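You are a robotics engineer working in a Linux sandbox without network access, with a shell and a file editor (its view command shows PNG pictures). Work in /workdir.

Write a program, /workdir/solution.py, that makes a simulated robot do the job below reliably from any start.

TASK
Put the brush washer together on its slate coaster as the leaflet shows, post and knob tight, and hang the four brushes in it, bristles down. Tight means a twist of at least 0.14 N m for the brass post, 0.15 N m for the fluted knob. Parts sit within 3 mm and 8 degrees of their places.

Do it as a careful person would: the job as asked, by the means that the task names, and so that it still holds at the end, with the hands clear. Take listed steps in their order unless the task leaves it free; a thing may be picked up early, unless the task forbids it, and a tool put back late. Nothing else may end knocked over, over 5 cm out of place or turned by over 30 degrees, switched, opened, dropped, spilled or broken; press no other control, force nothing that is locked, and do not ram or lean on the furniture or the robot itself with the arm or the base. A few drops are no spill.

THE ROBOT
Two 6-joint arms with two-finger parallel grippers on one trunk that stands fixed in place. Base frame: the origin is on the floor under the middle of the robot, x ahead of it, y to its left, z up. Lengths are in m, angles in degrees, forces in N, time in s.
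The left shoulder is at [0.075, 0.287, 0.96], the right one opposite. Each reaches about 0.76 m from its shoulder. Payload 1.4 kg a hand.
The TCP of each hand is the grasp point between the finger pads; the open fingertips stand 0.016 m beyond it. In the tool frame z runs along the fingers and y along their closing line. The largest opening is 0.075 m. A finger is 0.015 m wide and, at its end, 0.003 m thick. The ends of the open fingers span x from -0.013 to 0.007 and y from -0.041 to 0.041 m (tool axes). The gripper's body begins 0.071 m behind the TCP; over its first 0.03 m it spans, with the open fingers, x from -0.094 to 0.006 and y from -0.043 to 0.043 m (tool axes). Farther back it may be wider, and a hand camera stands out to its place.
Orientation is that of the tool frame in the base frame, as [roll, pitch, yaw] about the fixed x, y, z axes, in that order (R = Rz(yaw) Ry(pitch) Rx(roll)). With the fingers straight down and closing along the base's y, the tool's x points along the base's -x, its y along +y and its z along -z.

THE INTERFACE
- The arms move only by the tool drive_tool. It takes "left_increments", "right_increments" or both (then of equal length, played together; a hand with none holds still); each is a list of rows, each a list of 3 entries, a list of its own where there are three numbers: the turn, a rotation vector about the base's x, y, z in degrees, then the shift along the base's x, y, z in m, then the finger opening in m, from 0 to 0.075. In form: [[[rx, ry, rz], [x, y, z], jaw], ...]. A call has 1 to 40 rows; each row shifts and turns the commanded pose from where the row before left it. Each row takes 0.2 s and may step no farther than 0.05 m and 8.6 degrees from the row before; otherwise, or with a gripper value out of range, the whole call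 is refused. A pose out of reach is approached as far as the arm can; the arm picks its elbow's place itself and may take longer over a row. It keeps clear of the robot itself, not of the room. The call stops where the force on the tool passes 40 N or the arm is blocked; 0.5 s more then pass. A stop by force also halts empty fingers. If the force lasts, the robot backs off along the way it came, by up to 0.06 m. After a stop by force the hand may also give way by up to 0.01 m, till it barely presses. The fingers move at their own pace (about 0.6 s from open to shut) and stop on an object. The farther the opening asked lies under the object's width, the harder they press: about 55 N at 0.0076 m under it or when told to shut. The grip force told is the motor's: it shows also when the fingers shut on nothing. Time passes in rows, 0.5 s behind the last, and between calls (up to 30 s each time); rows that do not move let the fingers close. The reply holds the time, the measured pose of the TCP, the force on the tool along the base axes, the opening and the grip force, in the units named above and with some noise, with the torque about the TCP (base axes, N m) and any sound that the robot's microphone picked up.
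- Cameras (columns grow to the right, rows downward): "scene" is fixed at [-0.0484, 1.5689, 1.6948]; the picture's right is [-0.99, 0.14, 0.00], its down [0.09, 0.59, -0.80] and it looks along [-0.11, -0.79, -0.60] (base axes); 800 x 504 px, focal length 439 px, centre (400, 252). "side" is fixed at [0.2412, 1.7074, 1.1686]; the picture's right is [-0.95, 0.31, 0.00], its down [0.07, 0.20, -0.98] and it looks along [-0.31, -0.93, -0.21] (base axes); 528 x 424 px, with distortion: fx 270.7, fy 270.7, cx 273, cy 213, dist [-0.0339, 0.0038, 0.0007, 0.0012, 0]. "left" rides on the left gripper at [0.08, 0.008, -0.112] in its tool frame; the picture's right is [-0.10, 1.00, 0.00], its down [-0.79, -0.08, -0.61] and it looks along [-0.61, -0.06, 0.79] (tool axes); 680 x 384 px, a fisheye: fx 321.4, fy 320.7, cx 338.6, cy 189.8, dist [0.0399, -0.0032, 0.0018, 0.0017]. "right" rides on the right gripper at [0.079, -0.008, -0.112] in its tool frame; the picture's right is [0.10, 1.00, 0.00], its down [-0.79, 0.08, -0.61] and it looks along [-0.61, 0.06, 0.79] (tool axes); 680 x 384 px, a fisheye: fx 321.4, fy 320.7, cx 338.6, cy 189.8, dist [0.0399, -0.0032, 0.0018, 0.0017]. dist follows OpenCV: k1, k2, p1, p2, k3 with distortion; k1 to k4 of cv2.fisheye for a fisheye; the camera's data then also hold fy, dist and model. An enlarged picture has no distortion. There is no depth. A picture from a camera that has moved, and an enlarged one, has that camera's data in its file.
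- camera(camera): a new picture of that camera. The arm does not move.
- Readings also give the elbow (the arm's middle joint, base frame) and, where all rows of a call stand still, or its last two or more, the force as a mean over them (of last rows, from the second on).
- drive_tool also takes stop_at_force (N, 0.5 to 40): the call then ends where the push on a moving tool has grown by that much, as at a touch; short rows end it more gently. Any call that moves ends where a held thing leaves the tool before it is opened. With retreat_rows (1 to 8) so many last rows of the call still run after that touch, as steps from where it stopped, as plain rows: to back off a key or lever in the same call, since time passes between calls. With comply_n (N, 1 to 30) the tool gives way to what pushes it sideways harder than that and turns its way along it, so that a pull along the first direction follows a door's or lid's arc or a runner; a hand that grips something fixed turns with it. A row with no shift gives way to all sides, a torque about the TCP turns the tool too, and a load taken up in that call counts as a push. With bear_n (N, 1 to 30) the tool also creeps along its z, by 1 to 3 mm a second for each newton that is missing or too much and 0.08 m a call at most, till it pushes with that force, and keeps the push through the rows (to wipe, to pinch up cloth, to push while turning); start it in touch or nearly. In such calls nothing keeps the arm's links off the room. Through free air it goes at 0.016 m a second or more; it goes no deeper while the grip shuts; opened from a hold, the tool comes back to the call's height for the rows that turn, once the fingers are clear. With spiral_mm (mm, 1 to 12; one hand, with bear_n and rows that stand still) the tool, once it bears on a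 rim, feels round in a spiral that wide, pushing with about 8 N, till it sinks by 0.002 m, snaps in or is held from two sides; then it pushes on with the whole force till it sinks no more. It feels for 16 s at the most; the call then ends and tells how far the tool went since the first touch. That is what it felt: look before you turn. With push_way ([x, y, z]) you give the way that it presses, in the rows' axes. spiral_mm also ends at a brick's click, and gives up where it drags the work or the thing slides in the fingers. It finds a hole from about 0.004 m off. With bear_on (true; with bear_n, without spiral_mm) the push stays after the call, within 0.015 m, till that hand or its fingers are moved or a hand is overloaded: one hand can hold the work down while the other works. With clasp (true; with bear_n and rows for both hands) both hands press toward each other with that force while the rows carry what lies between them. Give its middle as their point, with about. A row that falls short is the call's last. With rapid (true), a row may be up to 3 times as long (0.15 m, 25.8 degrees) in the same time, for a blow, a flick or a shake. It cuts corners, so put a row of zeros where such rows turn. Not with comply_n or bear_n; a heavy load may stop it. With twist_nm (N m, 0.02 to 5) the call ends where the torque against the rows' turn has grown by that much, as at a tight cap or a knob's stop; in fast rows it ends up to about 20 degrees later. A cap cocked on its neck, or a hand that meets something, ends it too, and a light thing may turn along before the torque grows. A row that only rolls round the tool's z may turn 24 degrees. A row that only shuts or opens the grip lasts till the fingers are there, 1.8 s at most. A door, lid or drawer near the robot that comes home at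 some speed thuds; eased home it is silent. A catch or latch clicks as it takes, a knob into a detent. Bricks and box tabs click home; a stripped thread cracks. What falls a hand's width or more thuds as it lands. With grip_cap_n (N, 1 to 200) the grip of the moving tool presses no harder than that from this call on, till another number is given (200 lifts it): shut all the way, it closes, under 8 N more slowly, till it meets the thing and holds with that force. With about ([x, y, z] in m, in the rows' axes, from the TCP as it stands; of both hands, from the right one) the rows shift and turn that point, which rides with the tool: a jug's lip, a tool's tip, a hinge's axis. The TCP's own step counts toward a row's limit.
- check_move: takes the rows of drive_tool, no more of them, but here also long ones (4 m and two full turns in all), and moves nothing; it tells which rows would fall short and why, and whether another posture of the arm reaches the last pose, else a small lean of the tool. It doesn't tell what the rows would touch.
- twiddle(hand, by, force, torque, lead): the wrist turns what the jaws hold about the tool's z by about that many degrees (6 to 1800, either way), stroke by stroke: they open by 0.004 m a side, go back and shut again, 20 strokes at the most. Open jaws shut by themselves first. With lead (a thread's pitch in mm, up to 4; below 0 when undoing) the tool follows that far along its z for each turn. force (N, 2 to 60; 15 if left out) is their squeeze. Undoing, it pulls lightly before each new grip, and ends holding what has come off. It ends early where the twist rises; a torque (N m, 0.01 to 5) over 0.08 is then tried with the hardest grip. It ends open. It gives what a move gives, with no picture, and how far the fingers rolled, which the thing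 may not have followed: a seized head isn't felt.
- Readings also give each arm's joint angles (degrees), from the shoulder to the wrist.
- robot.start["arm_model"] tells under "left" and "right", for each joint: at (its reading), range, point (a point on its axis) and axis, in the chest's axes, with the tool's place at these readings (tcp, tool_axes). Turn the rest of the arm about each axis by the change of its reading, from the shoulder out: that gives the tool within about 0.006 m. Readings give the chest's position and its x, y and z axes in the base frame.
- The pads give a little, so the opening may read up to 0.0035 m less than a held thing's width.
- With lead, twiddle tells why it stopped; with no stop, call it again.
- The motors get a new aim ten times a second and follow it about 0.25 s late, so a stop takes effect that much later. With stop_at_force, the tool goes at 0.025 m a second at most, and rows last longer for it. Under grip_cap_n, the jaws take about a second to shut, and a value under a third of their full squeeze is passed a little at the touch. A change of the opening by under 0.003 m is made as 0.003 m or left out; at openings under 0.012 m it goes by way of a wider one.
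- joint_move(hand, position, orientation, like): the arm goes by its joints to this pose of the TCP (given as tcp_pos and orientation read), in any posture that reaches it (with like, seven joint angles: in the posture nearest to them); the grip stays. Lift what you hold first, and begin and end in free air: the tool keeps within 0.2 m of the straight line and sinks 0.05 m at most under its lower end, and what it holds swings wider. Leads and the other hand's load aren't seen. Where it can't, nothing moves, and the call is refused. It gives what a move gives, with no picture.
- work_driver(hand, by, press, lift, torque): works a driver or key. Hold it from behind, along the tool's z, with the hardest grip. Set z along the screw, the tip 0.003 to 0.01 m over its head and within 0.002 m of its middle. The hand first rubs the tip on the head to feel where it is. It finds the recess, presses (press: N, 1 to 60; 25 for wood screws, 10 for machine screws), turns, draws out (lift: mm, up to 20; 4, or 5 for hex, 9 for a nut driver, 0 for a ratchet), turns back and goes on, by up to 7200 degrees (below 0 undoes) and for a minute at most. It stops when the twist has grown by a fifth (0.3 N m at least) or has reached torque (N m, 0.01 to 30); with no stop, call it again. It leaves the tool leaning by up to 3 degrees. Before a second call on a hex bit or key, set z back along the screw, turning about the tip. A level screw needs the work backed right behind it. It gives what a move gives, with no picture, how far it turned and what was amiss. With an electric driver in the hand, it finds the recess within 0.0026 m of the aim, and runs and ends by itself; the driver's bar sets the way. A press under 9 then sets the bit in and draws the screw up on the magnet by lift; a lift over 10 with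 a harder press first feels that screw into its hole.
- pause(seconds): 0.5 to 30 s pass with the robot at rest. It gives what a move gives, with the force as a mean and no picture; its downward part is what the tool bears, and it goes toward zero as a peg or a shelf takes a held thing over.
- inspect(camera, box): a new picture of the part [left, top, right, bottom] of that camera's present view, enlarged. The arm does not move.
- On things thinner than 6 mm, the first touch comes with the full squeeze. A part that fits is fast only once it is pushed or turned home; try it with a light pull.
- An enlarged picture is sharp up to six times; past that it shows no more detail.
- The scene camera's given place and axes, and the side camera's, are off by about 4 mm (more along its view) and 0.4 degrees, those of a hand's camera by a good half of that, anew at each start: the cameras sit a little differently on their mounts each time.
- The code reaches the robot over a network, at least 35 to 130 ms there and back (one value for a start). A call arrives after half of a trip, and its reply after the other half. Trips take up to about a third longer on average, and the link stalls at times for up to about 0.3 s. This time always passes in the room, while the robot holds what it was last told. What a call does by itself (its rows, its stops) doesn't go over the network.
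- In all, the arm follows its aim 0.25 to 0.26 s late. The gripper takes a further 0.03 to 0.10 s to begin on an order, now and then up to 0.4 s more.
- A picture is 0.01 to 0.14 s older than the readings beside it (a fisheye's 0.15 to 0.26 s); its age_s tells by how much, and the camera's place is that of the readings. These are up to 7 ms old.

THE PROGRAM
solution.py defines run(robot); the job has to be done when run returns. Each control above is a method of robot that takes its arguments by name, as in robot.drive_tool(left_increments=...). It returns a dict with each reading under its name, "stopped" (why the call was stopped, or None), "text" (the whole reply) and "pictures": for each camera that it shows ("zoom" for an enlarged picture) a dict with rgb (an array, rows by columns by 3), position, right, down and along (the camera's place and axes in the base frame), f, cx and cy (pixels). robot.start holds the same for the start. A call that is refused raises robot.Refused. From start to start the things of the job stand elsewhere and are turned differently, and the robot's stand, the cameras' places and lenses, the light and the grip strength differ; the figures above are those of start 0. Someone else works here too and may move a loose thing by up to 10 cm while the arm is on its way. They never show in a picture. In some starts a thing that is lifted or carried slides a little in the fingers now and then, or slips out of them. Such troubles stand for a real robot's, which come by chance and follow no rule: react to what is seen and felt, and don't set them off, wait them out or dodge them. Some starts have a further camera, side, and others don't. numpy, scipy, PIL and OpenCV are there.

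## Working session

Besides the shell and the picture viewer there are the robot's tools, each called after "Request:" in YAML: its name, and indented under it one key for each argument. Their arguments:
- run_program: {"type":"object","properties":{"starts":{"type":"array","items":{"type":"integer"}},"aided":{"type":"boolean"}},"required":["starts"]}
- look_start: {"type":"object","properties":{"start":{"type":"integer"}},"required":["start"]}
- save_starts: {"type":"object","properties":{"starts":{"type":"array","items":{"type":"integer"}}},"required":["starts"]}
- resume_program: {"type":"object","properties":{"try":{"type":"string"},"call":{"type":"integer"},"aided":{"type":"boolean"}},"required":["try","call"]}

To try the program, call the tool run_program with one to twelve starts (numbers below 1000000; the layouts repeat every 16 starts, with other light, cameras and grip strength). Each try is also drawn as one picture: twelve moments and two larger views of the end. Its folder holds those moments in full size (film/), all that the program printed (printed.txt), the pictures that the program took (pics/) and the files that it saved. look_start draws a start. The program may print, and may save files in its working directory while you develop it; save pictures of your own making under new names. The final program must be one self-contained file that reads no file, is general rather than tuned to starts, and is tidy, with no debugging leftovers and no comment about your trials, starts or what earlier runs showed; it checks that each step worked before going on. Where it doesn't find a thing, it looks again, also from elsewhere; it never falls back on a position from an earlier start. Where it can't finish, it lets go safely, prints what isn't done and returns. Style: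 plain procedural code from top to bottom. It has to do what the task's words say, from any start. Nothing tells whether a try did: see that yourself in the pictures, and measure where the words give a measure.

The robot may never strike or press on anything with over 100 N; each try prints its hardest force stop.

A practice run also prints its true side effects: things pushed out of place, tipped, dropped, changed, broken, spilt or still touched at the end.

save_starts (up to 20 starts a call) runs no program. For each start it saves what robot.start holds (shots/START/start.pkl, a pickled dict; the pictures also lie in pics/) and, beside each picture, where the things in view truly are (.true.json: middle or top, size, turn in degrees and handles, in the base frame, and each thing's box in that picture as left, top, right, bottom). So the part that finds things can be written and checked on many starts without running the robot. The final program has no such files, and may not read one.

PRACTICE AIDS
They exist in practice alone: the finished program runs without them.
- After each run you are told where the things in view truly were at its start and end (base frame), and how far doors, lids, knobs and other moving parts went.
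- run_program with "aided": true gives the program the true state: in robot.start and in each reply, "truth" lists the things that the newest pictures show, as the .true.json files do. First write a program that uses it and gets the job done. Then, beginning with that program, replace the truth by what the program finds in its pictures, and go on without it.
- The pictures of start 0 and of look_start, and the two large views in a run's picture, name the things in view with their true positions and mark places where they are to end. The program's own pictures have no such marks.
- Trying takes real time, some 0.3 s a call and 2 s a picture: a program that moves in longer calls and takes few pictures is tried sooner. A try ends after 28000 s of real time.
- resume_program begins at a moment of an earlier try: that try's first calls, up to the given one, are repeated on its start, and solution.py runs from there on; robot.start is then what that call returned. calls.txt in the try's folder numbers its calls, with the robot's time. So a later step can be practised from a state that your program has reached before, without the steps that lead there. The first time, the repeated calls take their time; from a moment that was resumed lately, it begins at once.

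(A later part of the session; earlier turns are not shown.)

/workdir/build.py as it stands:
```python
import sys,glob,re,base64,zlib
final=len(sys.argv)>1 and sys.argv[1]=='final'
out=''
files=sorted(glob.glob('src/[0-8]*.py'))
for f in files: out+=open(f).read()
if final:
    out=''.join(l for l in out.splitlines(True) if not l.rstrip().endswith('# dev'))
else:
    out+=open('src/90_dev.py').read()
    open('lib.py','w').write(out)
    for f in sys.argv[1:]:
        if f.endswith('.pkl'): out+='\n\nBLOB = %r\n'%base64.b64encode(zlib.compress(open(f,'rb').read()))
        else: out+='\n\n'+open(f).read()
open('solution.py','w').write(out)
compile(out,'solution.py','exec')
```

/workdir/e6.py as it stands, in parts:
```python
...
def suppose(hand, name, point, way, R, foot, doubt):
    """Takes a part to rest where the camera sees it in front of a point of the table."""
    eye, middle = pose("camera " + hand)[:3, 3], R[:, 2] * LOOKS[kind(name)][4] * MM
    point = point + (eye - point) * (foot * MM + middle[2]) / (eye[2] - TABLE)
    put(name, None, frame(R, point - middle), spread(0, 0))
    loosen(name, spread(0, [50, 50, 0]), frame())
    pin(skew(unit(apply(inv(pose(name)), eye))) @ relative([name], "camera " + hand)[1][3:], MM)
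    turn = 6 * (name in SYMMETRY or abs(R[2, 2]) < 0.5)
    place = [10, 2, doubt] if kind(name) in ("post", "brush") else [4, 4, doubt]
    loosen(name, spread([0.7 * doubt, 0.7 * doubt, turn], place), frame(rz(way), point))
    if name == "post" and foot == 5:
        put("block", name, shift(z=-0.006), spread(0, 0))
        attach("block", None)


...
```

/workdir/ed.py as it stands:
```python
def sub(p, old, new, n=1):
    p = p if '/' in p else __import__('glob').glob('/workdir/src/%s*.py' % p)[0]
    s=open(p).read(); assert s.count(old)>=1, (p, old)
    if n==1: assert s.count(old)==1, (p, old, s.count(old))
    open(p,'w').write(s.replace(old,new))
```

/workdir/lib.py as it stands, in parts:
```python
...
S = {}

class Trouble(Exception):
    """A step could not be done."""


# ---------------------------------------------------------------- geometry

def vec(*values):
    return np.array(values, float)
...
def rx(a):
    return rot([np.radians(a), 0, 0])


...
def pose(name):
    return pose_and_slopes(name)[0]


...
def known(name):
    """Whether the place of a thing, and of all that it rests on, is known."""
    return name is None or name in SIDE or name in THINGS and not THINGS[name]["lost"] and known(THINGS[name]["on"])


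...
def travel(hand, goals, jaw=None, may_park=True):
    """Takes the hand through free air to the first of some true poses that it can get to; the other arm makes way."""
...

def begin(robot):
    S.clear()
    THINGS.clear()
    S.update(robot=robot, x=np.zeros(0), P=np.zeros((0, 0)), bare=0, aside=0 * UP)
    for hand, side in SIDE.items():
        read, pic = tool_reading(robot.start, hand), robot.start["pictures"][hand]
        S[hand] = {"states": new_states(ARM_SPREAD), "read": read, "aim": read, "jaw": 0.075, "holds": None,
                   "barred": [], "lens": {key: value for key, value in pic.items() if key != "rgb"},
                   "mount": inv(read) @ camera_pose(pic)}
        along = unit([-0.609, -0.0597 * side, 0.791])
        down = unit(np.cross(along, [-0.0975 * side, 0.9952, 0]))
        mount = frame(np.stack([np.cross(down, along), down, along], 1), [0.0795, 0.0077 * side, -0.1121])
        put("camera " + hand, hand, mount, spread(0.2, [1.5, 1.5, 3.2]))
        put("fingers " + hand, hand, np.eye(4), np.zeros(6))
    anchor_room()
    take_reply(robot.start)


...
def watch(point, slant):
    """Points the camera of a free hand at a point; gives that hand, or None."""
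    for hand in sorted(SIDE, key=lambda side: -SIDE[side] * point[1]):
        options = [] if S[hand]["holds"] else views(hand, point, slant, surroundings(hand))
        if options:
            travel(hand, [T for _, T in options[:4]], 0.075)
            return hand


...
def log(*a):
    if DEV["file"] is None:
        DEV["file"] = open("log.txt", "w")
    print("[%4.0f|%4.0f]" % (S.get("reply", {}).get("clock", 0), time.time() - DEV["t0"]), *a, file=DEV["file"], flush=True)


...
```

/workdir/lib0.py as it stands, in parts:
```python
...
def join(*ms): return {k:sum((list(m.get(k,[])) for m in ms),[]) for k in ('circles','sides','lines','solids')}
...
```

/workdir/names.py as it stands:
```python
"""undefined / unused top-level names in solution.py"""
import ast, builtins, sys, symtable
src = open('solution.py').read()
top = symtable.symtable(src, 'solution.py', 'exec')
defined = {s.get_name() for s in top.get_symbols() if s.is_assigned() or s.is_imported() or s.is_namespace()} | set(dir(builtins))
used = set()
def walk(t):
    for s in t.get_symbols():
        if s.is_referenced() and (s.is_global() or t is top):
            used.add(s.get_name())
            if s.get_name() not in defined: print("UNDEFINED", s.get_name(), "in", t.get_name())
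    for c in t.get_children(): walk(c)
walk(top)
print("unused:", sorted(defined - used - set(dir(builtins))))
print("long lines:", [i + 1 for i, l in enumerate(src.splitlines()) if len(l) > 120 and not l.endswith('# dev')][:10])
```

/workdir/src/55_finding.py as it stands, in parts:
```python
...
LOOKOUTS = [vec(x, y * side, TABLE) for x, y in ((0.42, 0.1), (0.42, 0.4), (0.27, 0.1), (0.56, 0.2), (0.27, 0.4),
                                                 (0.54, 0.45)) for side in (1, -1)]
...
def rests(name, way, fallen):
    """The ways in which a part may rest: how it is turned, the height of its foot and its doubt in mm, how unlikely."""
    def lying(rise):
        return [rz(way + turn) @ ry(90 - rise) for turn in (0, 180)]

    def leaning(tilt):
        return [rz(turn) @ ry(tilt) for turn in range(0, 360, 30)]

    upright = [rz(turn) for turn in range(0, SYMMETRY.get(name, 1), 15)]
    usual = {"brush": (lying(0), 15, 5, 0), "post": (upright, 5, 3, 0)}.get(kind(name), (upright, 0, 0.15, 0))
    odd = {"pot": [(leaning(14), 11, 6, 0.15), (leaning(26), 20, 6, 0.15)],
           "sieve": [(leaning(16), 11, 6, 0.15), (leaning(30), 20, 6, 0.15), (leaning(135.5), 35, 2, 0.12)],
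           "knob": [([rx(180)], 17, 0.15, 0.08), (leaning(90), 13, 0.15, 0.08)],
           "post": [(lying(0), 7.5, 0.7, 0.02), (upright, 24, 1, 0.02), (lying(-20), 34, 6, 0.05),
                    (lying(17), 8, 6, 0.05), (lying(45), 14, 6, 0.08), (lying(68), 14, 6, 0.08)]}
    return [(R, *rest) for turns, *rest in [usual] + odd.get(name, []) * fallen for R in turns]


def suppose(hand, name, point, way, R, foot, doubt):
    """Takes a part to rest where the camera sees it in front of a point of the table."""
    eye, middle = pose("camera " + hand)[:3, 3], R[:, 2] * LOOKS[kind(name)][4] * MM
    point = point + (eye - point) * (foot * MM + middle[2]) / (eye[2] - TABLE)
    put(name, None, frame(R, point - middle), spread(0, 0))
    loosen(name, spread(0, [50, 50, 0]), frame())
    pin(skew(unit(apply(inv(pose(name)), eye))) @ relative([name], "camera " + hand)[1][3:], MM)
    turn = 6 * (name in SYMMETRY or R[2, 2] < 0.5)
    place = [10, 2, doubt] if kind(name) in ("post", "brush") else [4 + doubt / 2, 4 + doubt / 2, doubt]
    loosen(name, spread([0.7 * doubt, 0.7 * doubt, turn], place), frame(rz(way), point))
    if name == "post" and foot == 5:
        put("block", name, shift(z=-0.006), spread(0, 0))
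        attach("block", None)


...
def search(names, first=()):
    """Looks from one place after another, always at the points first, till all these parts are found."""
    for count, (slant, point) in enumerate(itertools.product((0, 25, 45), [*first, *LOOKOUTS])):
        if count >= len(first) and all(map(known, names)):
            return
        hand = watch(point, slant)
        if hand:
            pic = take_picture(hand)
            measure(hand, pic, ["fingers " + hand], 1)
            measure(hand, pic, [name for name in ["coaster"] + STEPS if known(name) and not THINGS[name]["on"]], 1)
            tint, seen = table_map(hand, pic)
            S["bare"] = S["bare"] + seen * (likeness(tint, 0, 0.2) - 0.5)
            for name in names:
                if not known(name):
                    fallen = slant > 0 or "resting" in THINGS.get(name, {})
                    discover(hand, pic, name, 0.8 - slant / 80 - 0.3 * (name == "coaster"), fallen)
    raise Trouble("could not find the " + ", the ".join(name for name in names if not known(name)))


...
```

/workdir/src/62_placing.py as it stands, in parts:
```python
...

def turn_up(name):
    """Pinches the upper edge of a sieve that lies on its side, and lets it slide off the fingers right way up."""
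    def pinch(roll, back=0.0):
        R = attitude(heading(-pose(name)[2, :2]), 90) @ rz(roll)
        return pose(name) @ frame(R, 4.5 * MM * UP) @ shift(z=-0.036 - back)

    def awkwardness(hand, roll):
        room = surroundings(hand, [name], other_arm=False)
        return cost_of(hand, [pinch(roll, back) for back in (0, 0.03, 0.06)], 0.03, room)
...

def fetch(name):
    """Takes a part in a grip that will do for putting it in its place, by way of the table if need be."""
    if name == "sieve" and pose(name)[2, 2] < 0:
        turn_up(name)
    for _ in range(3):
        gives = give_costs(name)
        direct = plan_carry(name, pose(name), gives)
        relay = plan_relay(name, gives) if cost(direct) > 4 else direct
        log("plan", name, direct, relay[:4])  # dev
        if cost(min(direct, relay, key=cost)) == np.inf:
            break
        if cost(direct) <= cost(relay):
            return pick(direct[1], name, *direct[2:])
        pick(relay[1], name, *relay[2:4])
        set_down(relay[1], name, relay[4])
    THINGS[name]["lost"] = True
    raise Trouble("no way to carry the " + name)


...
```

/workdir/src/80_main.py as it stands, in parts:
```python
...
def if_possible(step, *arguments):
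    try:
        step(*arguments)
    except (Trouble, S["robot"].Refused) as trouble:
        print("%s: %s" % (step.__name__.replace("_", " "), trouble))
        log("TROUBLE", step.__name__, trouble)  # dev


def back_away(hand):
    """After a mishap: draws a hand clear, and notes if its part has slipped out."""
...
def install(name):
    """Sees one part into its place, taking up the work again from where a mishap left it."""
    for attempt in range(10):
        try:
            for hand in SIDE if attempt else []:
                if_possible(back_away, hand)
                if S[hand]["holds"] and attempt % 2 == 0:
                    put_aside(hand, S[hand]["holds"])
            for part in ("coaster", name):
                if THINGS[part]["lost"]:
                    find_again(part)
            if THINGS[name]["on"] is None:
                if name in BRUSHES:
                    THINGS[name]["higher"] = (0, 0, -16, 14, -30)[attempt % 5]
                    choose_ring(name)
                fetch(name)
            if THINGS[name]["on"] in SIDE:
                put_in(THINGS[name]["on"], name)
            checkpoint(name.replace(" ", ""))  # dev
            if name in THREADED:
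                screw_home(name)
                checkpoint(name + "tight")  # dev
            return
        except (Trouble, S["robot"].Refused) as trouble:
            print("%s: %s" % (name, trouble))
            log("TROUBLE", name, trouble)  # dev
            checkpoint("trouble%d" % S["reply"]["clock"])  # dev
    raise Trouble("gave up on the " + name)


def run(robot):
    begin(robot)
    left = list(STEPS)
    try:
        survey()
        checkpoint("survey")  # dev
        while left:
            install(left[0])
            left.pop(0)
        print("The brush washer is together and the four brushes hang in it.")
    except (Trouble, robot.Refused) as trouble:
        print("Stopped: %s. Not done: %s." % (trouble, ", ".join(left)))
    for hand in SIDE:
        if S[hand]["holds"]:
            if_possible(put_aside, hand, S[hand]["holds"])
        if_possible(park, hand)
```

View /workdir/m.png

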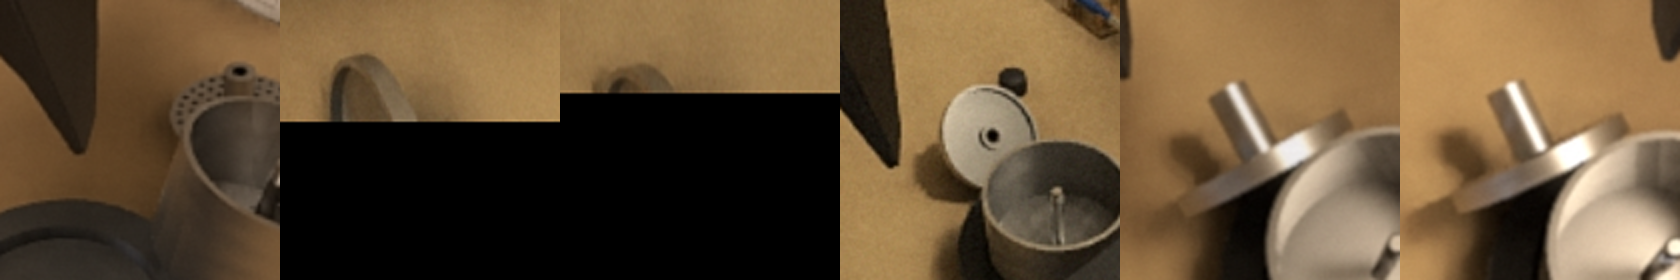

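```bash
cd /workdir && cat > _e.py <<'EOF'
from ed import sub
s=open('src/62_placing.py').read()
a,b=s.index('def turn_up('),s.index('def fetch(')
open('tmp/turn_up.py','w').write(s[a:b])
s=s[:a]+s[b:]
s=s.replace('''    if name == "sieve" and pose(name)[2, 2] < 0:
        turn_up(name)
''','')
open('src/62_placing.py','w').write(s)
sub('55',', (leaning(135.5), 35, 2, 0.12)]',']')
sub('55','''    odd = {"pot": [(leaning(14), 11, 6, 0.15), (leaning(26), 20, 6, 0.15)],
           "sieve": [(leaning(16), 11, 6, 0.15), (leaning(30), 20, 6, 0.15)],
           "knob": [([rx(180)], 17, 0.15, 0.08), (leaning(90), 13, 0.15, 0.08)],
''','''    propped = [(leaning(15), 11, 6, 0.15), (leaning(28), 20, 6, 0.15)]
    odd = {"pot": propped, "sieve": propped, "knob": [([rx(180)], 17, 0.15, 0.08), (leaning(90), 13, 0.15, 0.08)],
''')
sub('55','R[2, 2] < 0.5)','abs(R[2, 2]) < 0.5)')
sub('55','''    """Looks from one place after another, always at the points first, till all these parts are found."""
    for count, (slant, point) in enumerate(itertools.product((0, 25, 45), [*first, *LOOKOUTS])):
        if count >= len(first) and all(map(known, names)):
            return
''','''    """Looks from one place after another, always at the points first, till all these parts are found."""
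    for count, (slant, point) in enumerate(itertools.product((0, 25, 45), [*first, *LOOKOUTS])):
        if count >= len(first) and all(map(known, names)):
            return
''')
sub('55','''    raise Trouble("could not find the " + ", the ".join(name for name in names if not known(name)))
''','''    if not all(map(known, names)):
        raise Defeat("could not find the " + ", the ".join(name for name in names if not known(name)))
''')
sub('10','''class Trouble(Exception):
    """A step could not be done."""
''','''class Trouble(Exception):
    """A step went wrong, and may be tried again."""


class Defeat(Exception):
    """The job can't be finished."""
''')
sub('80','raise Trouble("gave up on the " + name)','raise Defeat("gave up on the " + name)')
sub('80','    except (Trouble, robot.Refused) as trouble:\n        print("Stopped','    except (Defeat, Trouble, robot.Refused) as trouble:\n        print("Stopped')
EOF
python3 _e.py && python3 build.py && python3 names.py | tail -3; cat src/80_main.py; grep -n "leaning(\|def rests" -A0 src/55_finding.py
```

```text
unused: ['ConvexHull', '_', 'put_truth', 'restore', 'run']
long lines: [1999, 2014, 2018, 2027, 2052, 2071, 2072, 2078, 2081, 2091]


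# ---------------------------------------------------------------- the job

def if_possible(step, *arguments):
    try:
        step(*arguments)
    except (Trouble, S["robot"].Refused) as trouble:
        print("%s: %s" % (step.__name__.replace("_", " "), trouble))
        log("TROUBLE", step.__name__, trouble)  # dev


def back_away(hand):
    """After a mishap: draws a hand clear, and notes if its part has slipped out."""
    name = S[hand]["holds"]
    drive(hand, [], rest=3)
    if name and gripping(hand, name):
        return lift_clear(hand, name, 0.02 * (pose(hand)[2, 3] < 0.9))
    if name:
        S[hand]["holds"] = None
        attach(name, None)
        THINGS[name]["lost"] = True
    if pose(hand)[2, 3] < 0.95:
        move(hand, raised(hand, withdrawn(pose(hand)), 0.88))


def seen_on_rim(eye, name):
    """Looks for a flat part on top of the rim that it should be inside."""
    put(name, None, seat(name, entry(name)), np.zeros(6))
    allowances = spread([3, 3, 0], [8, 8, 2]), spread([6, 6, 0], [18, 18, 4])
    THINGS[name]["lost"] = not look_widely(eye, name, allowances, seat(name), 0.72)
    return known(name)


def find_again(name):
    """Looks for a lost part on the washer if it was lost near there, and then on the table."""
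    last = pose(name)[:3, 3] * [1, 1, 0] + TABLE * UP
    near = name != "coaster" and "resting" in THINGS[name] and norm((last - pose("coaster")[:3, 3])[:2]) < 0.12
    for slant in (30, 50) if near else ():
        eye = watch(seat(name)[:3, 3], slant)
        if eye and (check_seat(eye, name) or known(name) or name in ("pot", "sieve") and seen_on_rim(eye, name)):
            return
    search([name], [last])


def install(name):
    """Sees one part into its place, taking up the work again from where a mishap left it."""
    for attempt in range(10):
        try:
            for hand in SIDE if attempt else []:
                if_possible(back_away, hand)
                if S[hand]["holds"] and attempt % 2 == 0:
                    put_aside(hand, S[hand]["holds"])
            for part in ("coaster", name):
                if THINGS[part]["lost"]:
                    find_again(part)
            if THINGS[name]["on"] is None:
                if name in BRUSHES:
                    THINGS[name]["higher"] = (0, 0, -16, 14, -30)[attempt % 5]
                    choose_ring(name)
                fetch(name)
            if THINGS[name]["on"] in SIDE:
                put_in(THINGS[name]["on"], name)
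            checkpoint(name.replace(" ", ""))  # dev
            if name in THREADED:
                screw_home(name)
                checkpoint(name + "tight")  # dev
            return
        except (Trouble, S["robot"].Refused) as trouble:
            print("%s: %s" % (name, trouble))
            log("TROUBLE", name, trouble)  # dev
            checkpoint("trouble%d" % S["reply"]["clock"])  # dev
    raise Defeat("gave up on the " + name)


def run(robot):
    begin(robot)
    left = list(STEPS)
    try:
        survey()
        checkpoint("survey")  # dev
        while left:
            install(left[0])
            left.pop(0)
        print("The brush washer is together and the four brushes hang in it.")
    except (Defeat, Trouble, robot.Refused) as trouble:
        print("Stopped: %s. Not done: %s." % (trouble, ", ".join(left)))
    for hand in SIDE:
        if S[hand]["holds"]:
            if_possible(put_aside, hand, S[hand]["holds"])
        if_possible(park, hand)
79:def rests(name, way, fallen):
--
84:    def leaning(tilt):
--
89:    propped = [(leaning(15), 11, 6, 0.15), (leaning(28), 20, 6, 0.15)]
90:    odd = {"pot": propped, "sieve": propped, "knob": [([rx(180)], 17, 0.15, 0.08), (leaning(90), 13, 0.15, 0.08)],
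```

```bash
cd /workdir && grep -h -B3 -A2 LEAFLET runs/035_start95/log.txt | cut -c1-170 | head -30; grep -c LEAFLET runs/034*/log.txt; grep -h "TROUBLE\|found" runs/035_start95/log.txt | tail -12 | cut -c1-140
```

```text
[ 264| 678] plan post (np.float64(11.409406653610567), 'left', 80, np.float64(-0.3002993957571822)) (np.float64(12.855924786914487), 'left', 85, np.float64(-0.30029939575
[ 275| 689]   fit105 left x3.5 sur 9 post 0.93/470 d3.2mm 1.0deg
[ 275| 689]          truth: post [-5.  7.  1.] z737 tilt 92/92 yaw -84.0
[ 275| 689] LEAFLET gap 20 mm left [0.47 0.22 0.77]
[ 277| 693]   fit106 left x3.1 sur 5 post 0.93/559 d1.1mm 0.5deg
[ 277| 693]          truth: post [-5.  7.  1.] z737 tilt 92/92 yaw -84.0
[ 277| 693] LEAFLET gap 14 mm left [0.46 0.21 0.75]
[ 279| 695]   TEXT the left forearm leant on something, up to 4 N
[ 280| 696]   TEXT the left forearm leant on something, up to 5 N
--
[ 314| 763]          truth: post [-5.  7.  0.] z734 tilt 92/92 yaw -135.0
[ 315| 768]   fit118 left x3.5 sur 2 post 0.92/652 d1.7mm 0.3deg
[ 315| 768]          truth: post [-5.  6.  0.] z734 tilt 92/92 yaw -135.0
[ 315| 768] LEAFLET gap 6 mm left [0.54 0.12 0.76]
[ 318| 771] gripped post 0.0168 [ 0.11 -0.33  0.02 -0.74 -0.76 -0.21]
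[ 320| 776]   fit119 left x3.0 sur 0 post 0.94/624 d0.4mm 0.1deg
runs/034_start81/log.txt:0
runs/034_start82/log.txt:0
runs/034_start83/log.txt:0
runs/034_start84/log.txt:0
runs/034_start85/log.txt:0
runs/034_start86/log.txt:0
runs/034_start87/log.txt:0
runs/034_start88/log.txt:0
runs/034_start89/log.txt:0
runs/034_start90/log.txt:0
runs/034_start91/log.txt:0
runs/034_start92/log.txt:0
[  21| 101] found brush 4 [ 362.25 -149.06  761.28] [ 0.9  -0.43 -0.01]
[  68| 210] found holder [207.66 335.19 740.07] [-0. -0.  1.]
[  94| 266] found post [324.13 326.25 749.22] [ 0. -0.  1.]
[ 118| 309] TROUBLE pot dev drop
[ 147| 361] TROUBLE sieve dev drop
[ 166| 429] found sieve [413.93 128.72 740.04] [-0. -0.  1.]
[ 177| 449] TROUBLE sieve the sieve is not where it was
[ 199| 526] found sieve [376.21 185.2  740.04] [ 0. -0.  1.]
[ 259| 657] TROUBLE post dev drop
[ 264| 675] found post [420.04 215.54 749.06] [ 0.99  0.12 -0.02]
[ 290| 713] TROUBLE post stopped in row 18 (left hand): the held thing left the tool; the commanded pose is now the measured one
[ 304| 750] found post [507.62 153.76 748.64] [ 0.67 -0.75 -0.02]
```

```bash
cd /workdir && cat > _e.py <<'EOF'
from ed import sub
s=open('src/80_main.py').read()
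a,b=s.index('def if_possible('),s.index('def back_away(')
s=s[:a]+s[b:]
open('src/80_main.py','w').write(s)
sub('50','''def begin(robot):''','''def if_possible(step, *arguments):
    """Does a step that the job can go on without; tells whether it worked."""
    try:
        step(*arguments)
        return True
    except (Trouble, S["robot"].Refused) as trouble:
        print("%s: %s" % (step.__name__.replace("_", " "), trouble))
        log("TROUBLE", step.__name__, trouble)  # dev
        return False


def begin(robot):''')
sub('55','''        if options:
            travel(hand, [T for _, T in options[:4]], 0.075)
            return hand
''','''        if options and if_possible(travel, hand, [T for _, T in options[:4]], 0.075):
            return hand
''')
EOF
python3 _e.py && python3 build.py && python3 names.py | tail -3
```

```text
unused: ['ConvexHull', '_', 'put_truth', 'restore', 'run']
long lines: [2001, 2016, 2020, 2029, 2054, 2073, 2074, 2080, 2083, 2093]
```

Request:
run_program:
  starts: [100,101,102,103,104,105,106,107,108,109,110,111]
  aided: true

```text
start 100: the program ran to its end; ended at 998 s after 629 calls; force stops 0; side effects: none; picture: runs/036_start100/film.png
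truly, at the start (base frame, m): slate coaster middle [0.385, 0.06, 0.751], turned -43.0 degrees; steel rinsing pot middle [0.331, 0.241, 0.768], turned 101.0 degrees; sieve plate middle [0.472, 0.268, 0.76], turned 76.0 degrees; brush holder middle [0.361, 0.384, 0.751], turned 165.0 degrees; wash brush middle [0.554, -0.111, 0.76], turned -92.0 degrees; wash brush middle [0.552, -0.154, 0.76], turned -92.0 degrees; wash brush middle [0.55, -0.198, 0.76], turned -92.0 degrees; wash brush middle [0.548, -0.242, 0.76], turned -92.0 degrees; brass post middle [0.522, 0.371, 0.788], turned -130.0 degrees; fluted knob middle [0.601, -0.001, 0.749], turned 171.0 degrees; post block middle [0.522, 0.371, 0.752], turned -130.0 degrees; leaflet middle [0.717, 0.271, 0.873], turned -91.0 degrees; brush rest middle [0.551, -0.176, 0.751], turned -2.0 degrees
truly, at the end (base frame, m): slate coaster middle [0.385, 0.06, 0.751], turned -44.0 degrees; steel rinsing pot middle [0.385, 0.061, 0.784], turned -136.0 degrees; sieve plate middle [0.386, 0.061, 0.78], turned 170.0 degrees; brush holder middle [0.385, 0.061, 0.863], turned 95.0 degrees; wash brush middle [0.388, 0.033, 0.872], turned -92.0 degrees; wash brush middle [0.358, 0.059, 0.872], turned 137.0 degrees; wash brush middle [0.413, 0.063, 0.872], turned -133.0 degrees; wash brush middle [0.382, 0.088, 0.872], turned -123.0 degrees; brass post middle [0.385, 0.061, 0.842], turned -56.0 degrees; fluted knob middle [0.385, 0.061, 0.883], turned 146.0 degrees; post block middle [0.516, 0.371, 0.752], turned -130.0 degrees
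sieve: the sieve is not where it was
The brush washer is together and the four brushes hang in it.

start 101: the program ran to its end; ended at 739 s after 530 calls; force stops 0; side effects: none; picture: runs/036_start101/film.png
truly, at the start (base frame, m): slate coaster middle [0.384, 0.067, 0.751], turned -92.0 degrees; steel rinsing pot middle [0.309, 0.235, 0.768], turned 4.0 degrees; sieve plate middle [0.512, 0.232, 0.76], turned -8.0 degrees; brush holder middle [0.455, 0.458, 0.751], turned -123.0 degrees; wash brush middle [0.378, -0.152, 0.76], turned -122.0 degrees; wash brush middle [0.355, -0.189, 0.76], turned -122.0 degrees; wash brush middle [0.332, -0.227, 0.76], turned -122.0 degrees; wash brush middle [0.309, -0.264, 0.76], turned -122.0 degrees; brass post middle [0.51, 0.36, 0.788], turned -90.0 degrees; fluted knob middle [0.52, -0.063, 0.749], turned -55.0 degrees; brush rest middle [0.343, -0.208, 0.751], turned -32.0 degrees; post block middle [0.51, 0.36, 0.752], turned -90.0 degrees
truly, at the end (base frame, m): slate coaster middle [0.384, 0.067, 0.751], turned -93.0 degrees; steel rinsing pot middle [0.384, 0.066, 0.784], turned -48.0 degrees; sieve plate middle [0.384, 0.065, 0.78], turned -86.0 degrees; brush holder middle [0.383, 0.067, 0.863], turned -8.0 degrees; wash brush middle [0.379, 0.039, 0.872], turned -55.0 degrees; wash brush middle [0.411, 0.062, 0.872], turned -54.0 degrees; wash brush middle [0.387, 0.094, 0.872], turned -37.0 degrees; wash brush middle [0.356, 0.071, 0.872], turned -47.0 degrees; brass post middle [0.384, 0.066, 0.842], turned 132.0 degrees; fluted knob middle [0.384, 0.066, 0.883], turned 104.0 degrees; post block middle [0.502, 0.359, 0.752], turned -90.0 degrees; brush rest middle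 [0.344, -0.206, 0.751], turned -31.0 degrees
The brush washer is together and the four brushes hang in it.

start 102: the program ran to its end; ended at 765 s after 520 calls; force stops 0; side effects: none; picture: runs/036_start102/film.png
truly, at the start (base frame, m): slate coaster middle [0.47, -0.202, 0.751], turned -4.0 degrees; steel rinsing pot middle [0.277, -0.153, 0.768], turned -99.0 degrees; sieve plate middle [0.407, 0.01, 0.76], turned -104.0 degrees; brush holder middle [0.288, 0.088, 0.751], turned -81.0 degrees; wash brush middle [0.432, -0.369, 0.76], turned -87.0 degrees; wash brush middle [0.434, -0.413, 0.76], turned -87.0 degrees; wash brush middle [0.436, -0.457, 0.76], turned -87.0 degrees; wash brush middle [0.438, -0.501, 0.76], turned -87.0 degrees; brass post middle [0.558, 0.105, 0.788], turned -87.0 degrees; fluted knob middle [0.313, -0.326, 0.749], turned 98.0 degrees; post block middle [0.558, 0.105, 0.752], turned -87.0 degrees; brush rest middle [0.435, -0.435, 0.751], turned 3.0 degrees
truly, at the end (base frame, m): slate coaster middle [0.47, -0.201, 0.751], turned -4.0 degrees; steel rinsing pot middle [0.47, -0.202, 0.784], turned -41.0 degrees; sieve plate middle [0.47, -0.202, 0.78], turned -37.0 degrees; brush holder middle [0.47, -0.202, 0.863], turned -171.0 degrees; wash brush middle [0.497, -0.197, 0.872], turned -104.0 degrees; wash brush middle [0.466, -0.174, 0.872], turned -110.0 degrees; wash brush middle [0.474, -0.229, 0.872], turned -26.0 degrees; wash brush middle [0.443, -0.206, 0.872], turned -168.0 degrees; brass post middle [0.47, -0.202, 0.842], turned -31.0 degrees; fluted knob middle [0.47, -0.202, 0.883], turned 75.0 degrees; brush rest middle [0.435, -0.435, 0.751], turned 3.0 degrees
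The brush washer is together and the four brushes hang in it.

start 103: the program ran to its end; ended at 902 s after 582 calls; force stops 0; side effects: none; picture: runs/036_start103/film.png
truly, at the start (base frame, m): slate coaster middle [0.467, -0.032, 0.751], turned 180.0 degrees; steel rinsing pot middle [0.371, 0.253, 0.768], turned 32.0 degrees; sieve plate middle [0.547, 0.211, 0.76], turned -128.0 degrees; brush holder middle [0.451, 0.492, 0.751], turned -68.0 degrees; wash brush middle [0.412, -0.22, 0.76], turned -84.0 degrees; wash brush middle [0.417, -0.264, 0.76], turned -84.0 degrees; wash brush middle [0.422, -0.307, 0.76], turned -84.0 degrees; wash brush middle [0.426, -0.351, 0.76], turned -84.0 degrees; brass post middle [0.584, 0.377, 0.788], turned -122.0 degrees; fluted knob middle [0.606, 0.08, 0.749], turned -14.0 degrees; brush rest middle [0.419, -0.286, 0.751], turned 6.0 degrees; post block middle [0.584, 0.377, 0.752], turned -122.0 degrees
truly, at the end (base frame, m): slate coaster middle [0.467, -0.032, 0.751], turned 180.0 degrees; steel rinsing pot middle [0.467, -0.032, 0.784], turned -16.0 degrees; sieve plate middle [0.467, -0.033, 0.78], turned -179.0 degrees; brush holder middle [0.466, -0.032, 0.863], turned 50.0 degrees; wash brush middle [0.485, -0.01, 0.872], turned -57.0 degrees; wash brush middle [0.488, -0.051, 0.872], turned -70.0 degrees; wash brush middle [0.448, -0.054, 0.872], turned -82.0 degrees; wash brush middle [0.445, -0.014, 0.872], turned -72.0 degrees; brass post middle [0.467, -0.032, 0.842], turned 153.0 degrees; fluted knob middle [0.467, -0.032, 0.883], turned 127.0 degrees; brush rest middle [0.419, -0.287, 0.751], turned 6.0 degrees; post block middle [0.576, 0.376, 0.752], turned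 -122.0 degrees
The brush washer is together and the four brushes hang in it.

start 104: the program ran to its end; ended at 784 s after 528 calls; force stops 0; side effects: none; picture: runs/036_start104/film.png
truly, at the start (base frame, m): slate coaster middle [0.429, 0.033, 0.751], turned 65.0 degrees; steel rinsing pot middle [0.245, 0.229, 0.768], turned 127.0 degrees; sieve plate middle [0.381, 0.319, 0.76], turned -100.0 degrees; brush holder middle [0.346, 0.621, 0.751], turned -39.0 degrees; wash brush middle [0.449, -0.11, 0.76], turned -107.0 degrees; wash brush middle [0.436, -0.152, 0.76], turned -107.0 degrees; wash brush middle [0.423, -0.194, 0.76], turned -107.0 degrees; wash brush middle [0.41, -0.236, 0.76], turned -107.0 degrees; brass post middle [0.414, 0.442, 0.788], turned -57.0 degrees; fluted knob middle [0.213, 0.088, 0.749], turned -9.0 degrees; post block middle [0.414, 0.442, 0.752], turned -57.0 degrees; brush rest middle [0.429, -0.173, 0.751], turned -17.0 degrees; leaflet middle [0.628, 0.416, 0.873], turned -78.0 degrees
truly, at the end (base frame, m): slate coaster middle [0.429, 0.033, 0.751], turned 65.0 degrees; steel rinsing pot middle [0.429, 0.032, 0.784], turned 10.0 degrees; sieve plate middle [0.429, 0.032, 0.78], turned 149.0 degrees; brush holder middle [0.43, 0.033, 0.863], turned 26.0 degrees; wash brush middle [0.418, 0.057, 0.872], turned -66.0 degrees; wash brush middle [0.404, 0.02, 0.872], turned -34.0 degrees; wash brush middle [0.441, 0.008, 0.872], turned -43.0 degrees; wash brush middle [0.455, 0.045, 0.872], turned -50.0 degrees; brass post middle [0.429, 0.032, 0.842], turned 166.0 degrees; fluted knob middle [0.429, 0.032, 0.883], turned 63.0 degrees; post block middle [0.41, 0.44, 0.752], turned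 -57.0 degrees; leaflet middle [0.628, 0.416, 0.873], turned -78.0 degrees; brush rest middle [0.429, -0.173, 0.751], turned -17.0 degrees
The brush washer is together and the four brushes hang in it.

start 105: the program ran to its end; ended at 853 s after 585 calls; force stops 0; side effects: none; picture: runs/036_start105/film.png
truly, at the start (base frame, m): slate coaster middle [0.446, 0.059, 0.751], turned 129.0 degrees; steel rinsing pot middle [0.361, 0.238, 0.768], turned 49.0 degrees; sieve plate middle [0.612, 0.12, 0.76], turned 94.0 degrees; brush holder middle [0.455, 0.469, 0.751], turned -110.0 degrees; wash brush middle [0.418, -0.212, 0.76], turned -65.0 degrees; wash brush middle [0.436, -0.252, 0.76], turned -65.0 degrees; wash brush middle [0.455, -0.292, 0.76], turned -65.0 degrees; wash brush middle [0.473, -0.332, 0.76], turned -65.0 degrees; brass post middle [0.484, 0.354, 0.788], turned -105.0 degrees; fluted knob middle [0.638, -0.052, 0.749], turned -134.0 degrees; post block middle [0.484, 0.354, 0.752], turned -105.0 degrees; brush rest middle [0.446, -0.272, 0.751], turned 25.0 degrees
truly, at the end (base frame, m): slate coaster middle [0.446, 0.059, 0.751], turned 128.0 degrees; steel rinsing pot middle [0.446, 0.06, 0.784], turned -47.0 degrees; sieve plate middle [0.446, 0.06, 0.78], turned 2.0 degrees; brush holder middle [0.446, 0.06, 0.863], turned -18.0 degrees; wash brush middle [0.42, 0.068, 0.872], turned -35.0 degrees; wash brush middle [0.437, 0.033, 0.872], turned -56.0 degrees; wash brush middle [0.473, 0.051, 0.872], turned -65.0 degrees; wash brush middle [0.455, 0.086, 0.872], turned -60.0 degrees; brass post middle [0.446, 0.06, 0.842], turned 109.0 degrees; fluted knob middle [0.446, 0.06, 0.883], turned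 3.0 degrees; post block middle [0.478, 0.353, 0.752], turned -105.0 degrees; brush rest middle [0.445, -0.272, 0.751], turned 25.0 degrees
The brush washer is together and the four brushes hang in it.

start 106: the program ran to its end; ended at 796 s after 531 calls; force stops 0; side effects: none; picture: runs/036_start106/film.png
truly, at the start (base frame, m): slate coaster middle [0.486, 0.087, 0.751], turned 127.0 degrees; steel rinsing pot middle [0.352, 0.265, 0.768], turned -125.0 degrees; sieve plate middle [0.498, 0.274, 0.76], turned -74.0 degrees; brush holder middle [0.41, 0.515, 0.751], turned 174.0 degrees; wash brush middle [0.504, -0.098, 0.76], turned -104.0 degrees; wash brush middle [0.493, -0.141, 0.76], turned -104.0 degrees; wash brush middle [0.482, -0.183, 0.76], turned -104.0 degrees; wash brush middle [0.471, -0.226, 0.76], turned -104.0 degrees; brass post middle [0.407, 0.41, 0.788], turned -73.0 degrees; fluted knob middle [0.315, 0.061, 0.749], turned -145.0 degrees; post block middle [0.407, 0.41, 0.752], turned -73.0 degrees; brush rest middle [0.487, -0.162, 0.751], turned -14.0 degrees; leaflet middle [0.743, 0.351, 0.873], turned -78.0 degrees
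truly, at the end (base frame, m): slate coaster middle [0.486, 0.087, 0.751], turned 127.0 degrees; steel rinsing pot middle [0.485, 0.086, 0.784], turned 82.0 degrees; sieve plate middle [0.485, 0.085, 0.78], turned 137.0 degrees; brush holder middle [0.485, 0.086, 0.863], turned -149.0 degrees; wash brush middle [0.509, 0.101, 0.872], turned -85.0 degrees; wash brush middle [0.461, 0.072, 0.872], turned -66.0 degrees; wash brush middle [0.499, 0.063, 0.872], turned -75.0 degrees; wash brush middle [0.47, 0.11, 0.872], turned -41.0 degrees; brass post middle [0.485, 0.086, 0.842], turned 59.0 degrees; fluted knob middle [0.485, 0.086, 0.883], turned -69.0 degrees; post block middle [0.402, 0.409, 0.752], turned -73.0 degrees
The brush washer is together and the four brushes hang in it.

start 107: the program ran to its end; ended at 800 s after 547 calls; force stops 0; side effects: none; picture: runs/036_start107/film.png
truly, at the start (base frame, m): slate coaster middle [0.392, -0.021, 0.751], turned -168.0 degrees; steel rinsing pot middle [0.224, 0.271, 0.768], turned 71.0 degrees; sieve plate middle [0.399, 0.2, 0.76], turned -89.0 degrees; brush holder middle [0.416, 0.463, 0.751], turned 37.0 degrees; wash brush middle [0.422, -0.223, 0.76], turned -105.0 degrees; wash brush middle [0.411, -0.266, 0.76], turned -105.0 degrees; wash brush middle [0.399, -0.308, 0.76], turned -105.0 degrees; wash brush middle [0.388, -0.351, 0.76], turned -105.0 degrees; brass post middle [0.513, 0.256, 0.788], turned -115.0 degrees; fluted knob middle [0.312, 0.115, 0.749], turned 156.0 degrees; brush rest middle [0.405, -0.287, 0.751], turned -15.0 degrees; post block middle [0.513, 0.256, 0.752], turned -115.0 degrees
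truly, at the end (base frame, m): slate coaster middle [0.392, -0.021, 0.751], turned -168.0 degrees; steel rinsing pot middle [0.391, -0.02, 0.784], turned -10.0 degrees; sieve plate middle [0.391, -0.02, 0.78], turned 172.0 degrees; brush holder middle [0.392, -0.021, 0.863], turned 105.0 degrees; wash brush middle [0.418, -0.014, 0.872], turned -40.0 degrees; wash brush middle [0.384, 0.007, 0.872], turned -16.0 degrees; wash brush middle [0.364, -0.028, 0.872], turned -105.0 degrees; wash brush middle [0.398, -0.047, 0.872], turned -92.0 degrees; brass post middle [0.391, -0.02, 0.842], turned 98.0 degrees; fluted knob middle [0.391, -0.02, 0.883], turned -86.0 degrees; brush rest middle [0.405, -0.285, 0.751], turned -13.0 degrees; post block middle [0.507, 0.257, 0.752], turned -115.0 degrees
pot: the pot is not where it was
The brush washer is together and the four brushes hang in it.

start 108: the program ran to its end; ended at 961 s after 629 calls; force stops 0; side effects: none; picture: runs/036_start108/film.png
truly, at the start (base frame, m): slate coaster middle [0.455, -0.025, 0.751], turned 94.0 degrees; steel rinsing pot middle [0.358, 0.245, 0.768], turned -5.0 degrees; sieve plate middle [0.5, 0.206, 0.76], turned -160.0 degrees; brush holder middle [0.572, 0.521, 0.751], turned -167.0 degrees; wash brush middle [0.451, -0.188, 0.76], turned -83.0 degrees; wash brush middle [0.456, -0.232, 0.76], turned -83.0 degrees; wash brush middle [0.461, -0.275, 0.76], turned -83.0 degrees; wash brush middle [0.467, -0.319, 0.76], turned -83.0 degrees; brass post middle [0.42, 0.421, 0.788], turned -115.0 degrees; fluted knob middle [0.558, 0.062, 0.749], turned -175.0 degrees; brush rest middle [0.459, -0.253, 0.751], turned 7.0 degrees; post block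 middle [0.42, 0.421, 0.752], turned -115.0 degrees
truly, at the end (base frame, m): slate coaster middle [0.455, -0.025, 0.751], turned 94.0 degrees; steel rinsing pot middle [0.456, -0.025, 0.784], turned 179.0 degrees; sieve plate middle [0.456, -0.025, 0.78], turned 13.0 degrees; brush holder middle [0.456, -0.024, 0.863], turned 178.0 degrees; wash brush middle [0.457, 0.004, 0.872], turned -122.0 degrees; wash brush middle [0.454, -0.052, 0.872], turned -85.0 degrees; wash brush middle [0.428, -0.022, 0.872], turned -87.0 degrees; wash brush middle [0.483, -0.025, 0.872], turned -85.0 degrees; brass post middle [0.456, -0.025, 0.842], turned 20.0 degrees; fluted knob middle [0.456, -0.025, 0.883], turned -170.0 degrees; post block middle [0.416, 0.419, 0.752], turned -115.0 degrees; brush rest middle [0.458, -0.251, 0.751], turned 8.0 degrees
holder: the holder is not where it was
brush 2: the brush 2 could not be put in with that grip
The brush washer is together and the four brushes hang in it.

start 109: the program ran to its end; ended at 808 s after 583 calls; force stops 0; side effects: none; picture: runs/036_start109/film.png
truly, at the start (base frame, m): slate coaster middle [0.529, -0.11, 0.751], turned -69.0 degrees; steel rinsing pot middle [0.494, 0.204, 0.768], turned -176.0 degrees; sieve plate middle [0.477, 0.071, 0.76], turned 175.0 degrees; brush holder middle [0.433, 0.336, 0.751], turned 164.0 degrees; wash brush middle [0.396, -0.26, 0.76], turned -97.0 degrees; wash brush middle [0.391, -0.304, 0.76], turned -97.0 degrees; wash brush middle [0.386, -0.347, 0.76], turned -97.0 degrees; wash brush middle [0.381, -0.391, 0.76], turned -97.0 degrees; brass post middle [0.59, 0.235, 0.788], turned -83.0 degrees; fluted knob middle [0.563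, 0.078, 0.749], turned -44.0 degrees; brush rest middle [0.389, -0.325, 0.751], turned -7.0 degrees; post block middle [0.59, 0.235, 0.752], turned -83.0 degrees
truly, at the end (base frame, m): slate coaster middle [0.53, -0.11, 0.751], turned -69.0 degrees; steel rinsing pot middle [0.53, -0.109, 0.784], turned -140.0 degrees; sieve plate middle [0.531, -0.109, 0.78], turned -146.0 degrees; brush holder middle [0.531, -0.109, 0.863], turned 114.0 degrees; wash brush middle [0.556, -0.097, 0.872], turned -69.0 degrees; wash brush middle [0.541, -0.134, 0.872], turned -76.0 degrees; wash brush middle [0.519, -0.084, 0.872], turned -66.0 degrees; wash brush middle [0.505, -0.12, 0.872], turned -77.0 degrees; brass post middle [0.53, -0.109, 0.842], turned -56.0 degrees; fluted knob middle [0.53, -0.109, 0.883], turned -169.0 degrees; brush rest middle [0.389, -0.325, 0.751], turned -7.0 degrees
The brush washer is together and the four brushes hang in it.

start 110: the program ran to its end; ended at 891 s after 601 calls; force stops 0; side effects: none; picture: runs/036_start110/film.png
truly, at the start (base frame, m): slate coaster middle [0.475, 0.067, 0.751], turned 7.0 degrees; steel rinsing pot middle [0.331, 0.259, 0.768], turned 78.0 degrees; sieve plate middle [0.56, 0.258, 0.76], turned -155.0 degrees; brush holder middle [0.39, 0.461, 0.751], turned 112.0 degrees; wash brush middle [0.487, -0.151, 0.76], turned -69.0 degrees; wash brush middle [0.503, -0.192, 0.76], turned -69.0 degrees; wash brush middle [0.519, -0.233, 0.76], turned -69.0 degrees; wash brush middle [0.535, -0.274, 0.76], turned -69.0 degrees; brass post middle [0.416, 0.361, 0.788], turned -98.0 degrees; fluted knob middle [0.422, -0.068, 0.749], turned 49.0 degrees; post block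 middle [0.416, 0.361, 0.752], turned -98.0 degrees; brush rest middle [0.511, -0.213, 0.751], turned 21.0 degrees; leaflet middle [0.753, 0.294, 0.873], turned -83.0 degrees
truly, at the end (base frame, m): slate coaster middle [0.475, 0.067, 0.751], turned 7.0 degrees; steel rinsing pot middle [0.474, 0.068, 0.784], turned 6.0 degrees; sieve plate middle [0.474, 0.068, 0.78], turned 111.0 degrees; brush holder middle [0.474, 0.068, 0.863], turned -154.0 degrees; wash brush middle [0.486, 0.043, 0.872], turned -73.0 degrees; wash brush middle [0.449, 0.056, 0.872], turned -68.0 degrees; wash brush middle [0.463, 0.093, 0.872], turned -65.0 degrees; wash brush middle [0.499, 0.08, 0.872], turned -66.0 degrees; brass post middle [0.474, 0.068, 0.842], turned 125.0 degrees; fluted knob middle [0.474, 0.068, 0.883], turned -161.0 degrees; post block middle [0.411, 0.361, 0.752], turned -98.0 degrees; brush rest middle [0.511, -0.212, 0.751], turned 21.0 degrees
The brush washer is together and the four brushes hang in it.

start 111: the program ran to its end; ended at 857 s after 572 calls; force stops 0; side effects: none; picture: runs/036_start111/film.png
truly, at the start (base frame, m): slate coaster middle [0.425, 0.005, 0.751], turned -106.0 degrees; steel rinsing pot middle [0.228, 0.175, 0.768], turned -58.0 degrees; sieve plate middle [0.378, 0.208, 0.76], turned -12.0 degrees; brush holder middle [0.212, 0.33, 0.751], turned -174.0 degrees; wash brush middle [0.449, -0.187, 0.76], turned -114.0 degrees; wash brush middle [0.431, -0.227, 0.76], turned -114.0 degrees; wash brush middle [0.413, -0.268, 0.76], turned -114.0 degrees; wash brush middle [0.395, -0.308, 0.76], turned -114.0 degrees; brass post middle [0.331, 0.32, 0.788], turned -115.0 degrees;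 fluted knob middle [0.254, 0.021, 0.749], turned -88.0 degrees; post block middle [0.331, 0.32, 0.752], turned -115.0 degrees; brush rest middle [0.422, -0.248, 0.751], turned -24.0 degrees; leaflet middle [0.652, 0.227, 0.873], turned -85.0 degrees
truly, at the end (base frame, m): slate coaster middle [0.425, 0.005, 0.751], turned -107.0 degrees; steel rinsing pot middle [0.425, 0.004, 0.784], turned -139.0 degrees; sieve plate middle [0.425, 0.004, 0.78], turned -154.0 degrees; brush holder middle [0.425, 0.005, 0.863], turned -137.0 degrees; wash brush middle [0.405, 0.025, 0.872], turned -88.0 degrees; wash brush middle [0.405, -0.014, 0.872], turned -73.0 degrees; wash brush middle [0.444, -0.016, 0.872], turned -23.0 degrees; wash brush middle [0.445, 0.024, 0.872], turned -27.0 degrees; brass post middle [0.425, 0.004, 0.842], turned 53.0 degrees; fluted knob middle [0.425, 0.004, 0.883], turned -46.0 degrees; post block middle [0.328, 0.32, 0.752], turned -115.0 degrees; brush rest middle [0.423, -0.245, 0.751], turned -23.0 degrees
The brush washer is together and the four brushes hang in it.
```

```bash
cd /workdir && ./sm 036 | head -80 && wc -l src/*.py
```

```text
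== 036_start100 [ 988|2387] 29 cases
[  74| 227] TROUBLE sieve the sieve is not where it was
The brush washer is together and the four brushes hang in it.
== 036_start101 [ 728|1918] 2 cases
The brush washer is together and the four brushes hang in it.
== 036_start102 [ 754|1965] 4 cases
The brush washer is together and the four brushes hang in it.
== 036_start103 [ 889|2199] 12 cases
The brush washer is together and the four brushes hang in it.
== 036_start104 [ 774|1995] 13 cases
The brush washer is together and the four brushes hang in it.
== 036_start105 [ 841|2136] 12 cases
The brush washer is together and the four brushes hang in it.
== 036_start106 [ 785|2023] 0 cases
The brush washer is together and the four brushes hang in it.
== 036_start107 [ 790|2097] 20 cases
[  90| 256] TROUBLE pot the pot is not where it was
The brush washer is together and the four brushes hang in it.
== 036_start108 [ 951|2368] 5 cases
[ 331| 948] TROUBLE holder the holder is not where it was
[ 365|1007] LEAFLET gap 29 mm left [ 0.45 -0.03  0.94]
[ 800|2053] TROUBLE brush 2 the brush 2 could not be put in with that grip
The brush washer is together and the four brushes hang in it.
== 036_start109 [ 798|2104] 5 cases
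The brush washer is together and the four brushes hang in it.
== 036_start110 [ 881|2186] 8 cases
The brush washer is together and the four brushes hang in it.
== 036_start111 [ 847|2211] 14 cases
The brush washer is together and the four brushes hang in it.
  226 src/10_geometry.py
  161 src/20_filter.py
  148 src/30_shapes.py
  287 src/40_vision.py
  102 src/45_clearance.py
  210 src/50_motion.py
  183 src/55_finding.py
  177 src/60_handling.py
  273 src/62_placing.py
  139 src/70_screwing.py
   83 src/80_main.py
  112 src/90_dev.py
 2101 total
```

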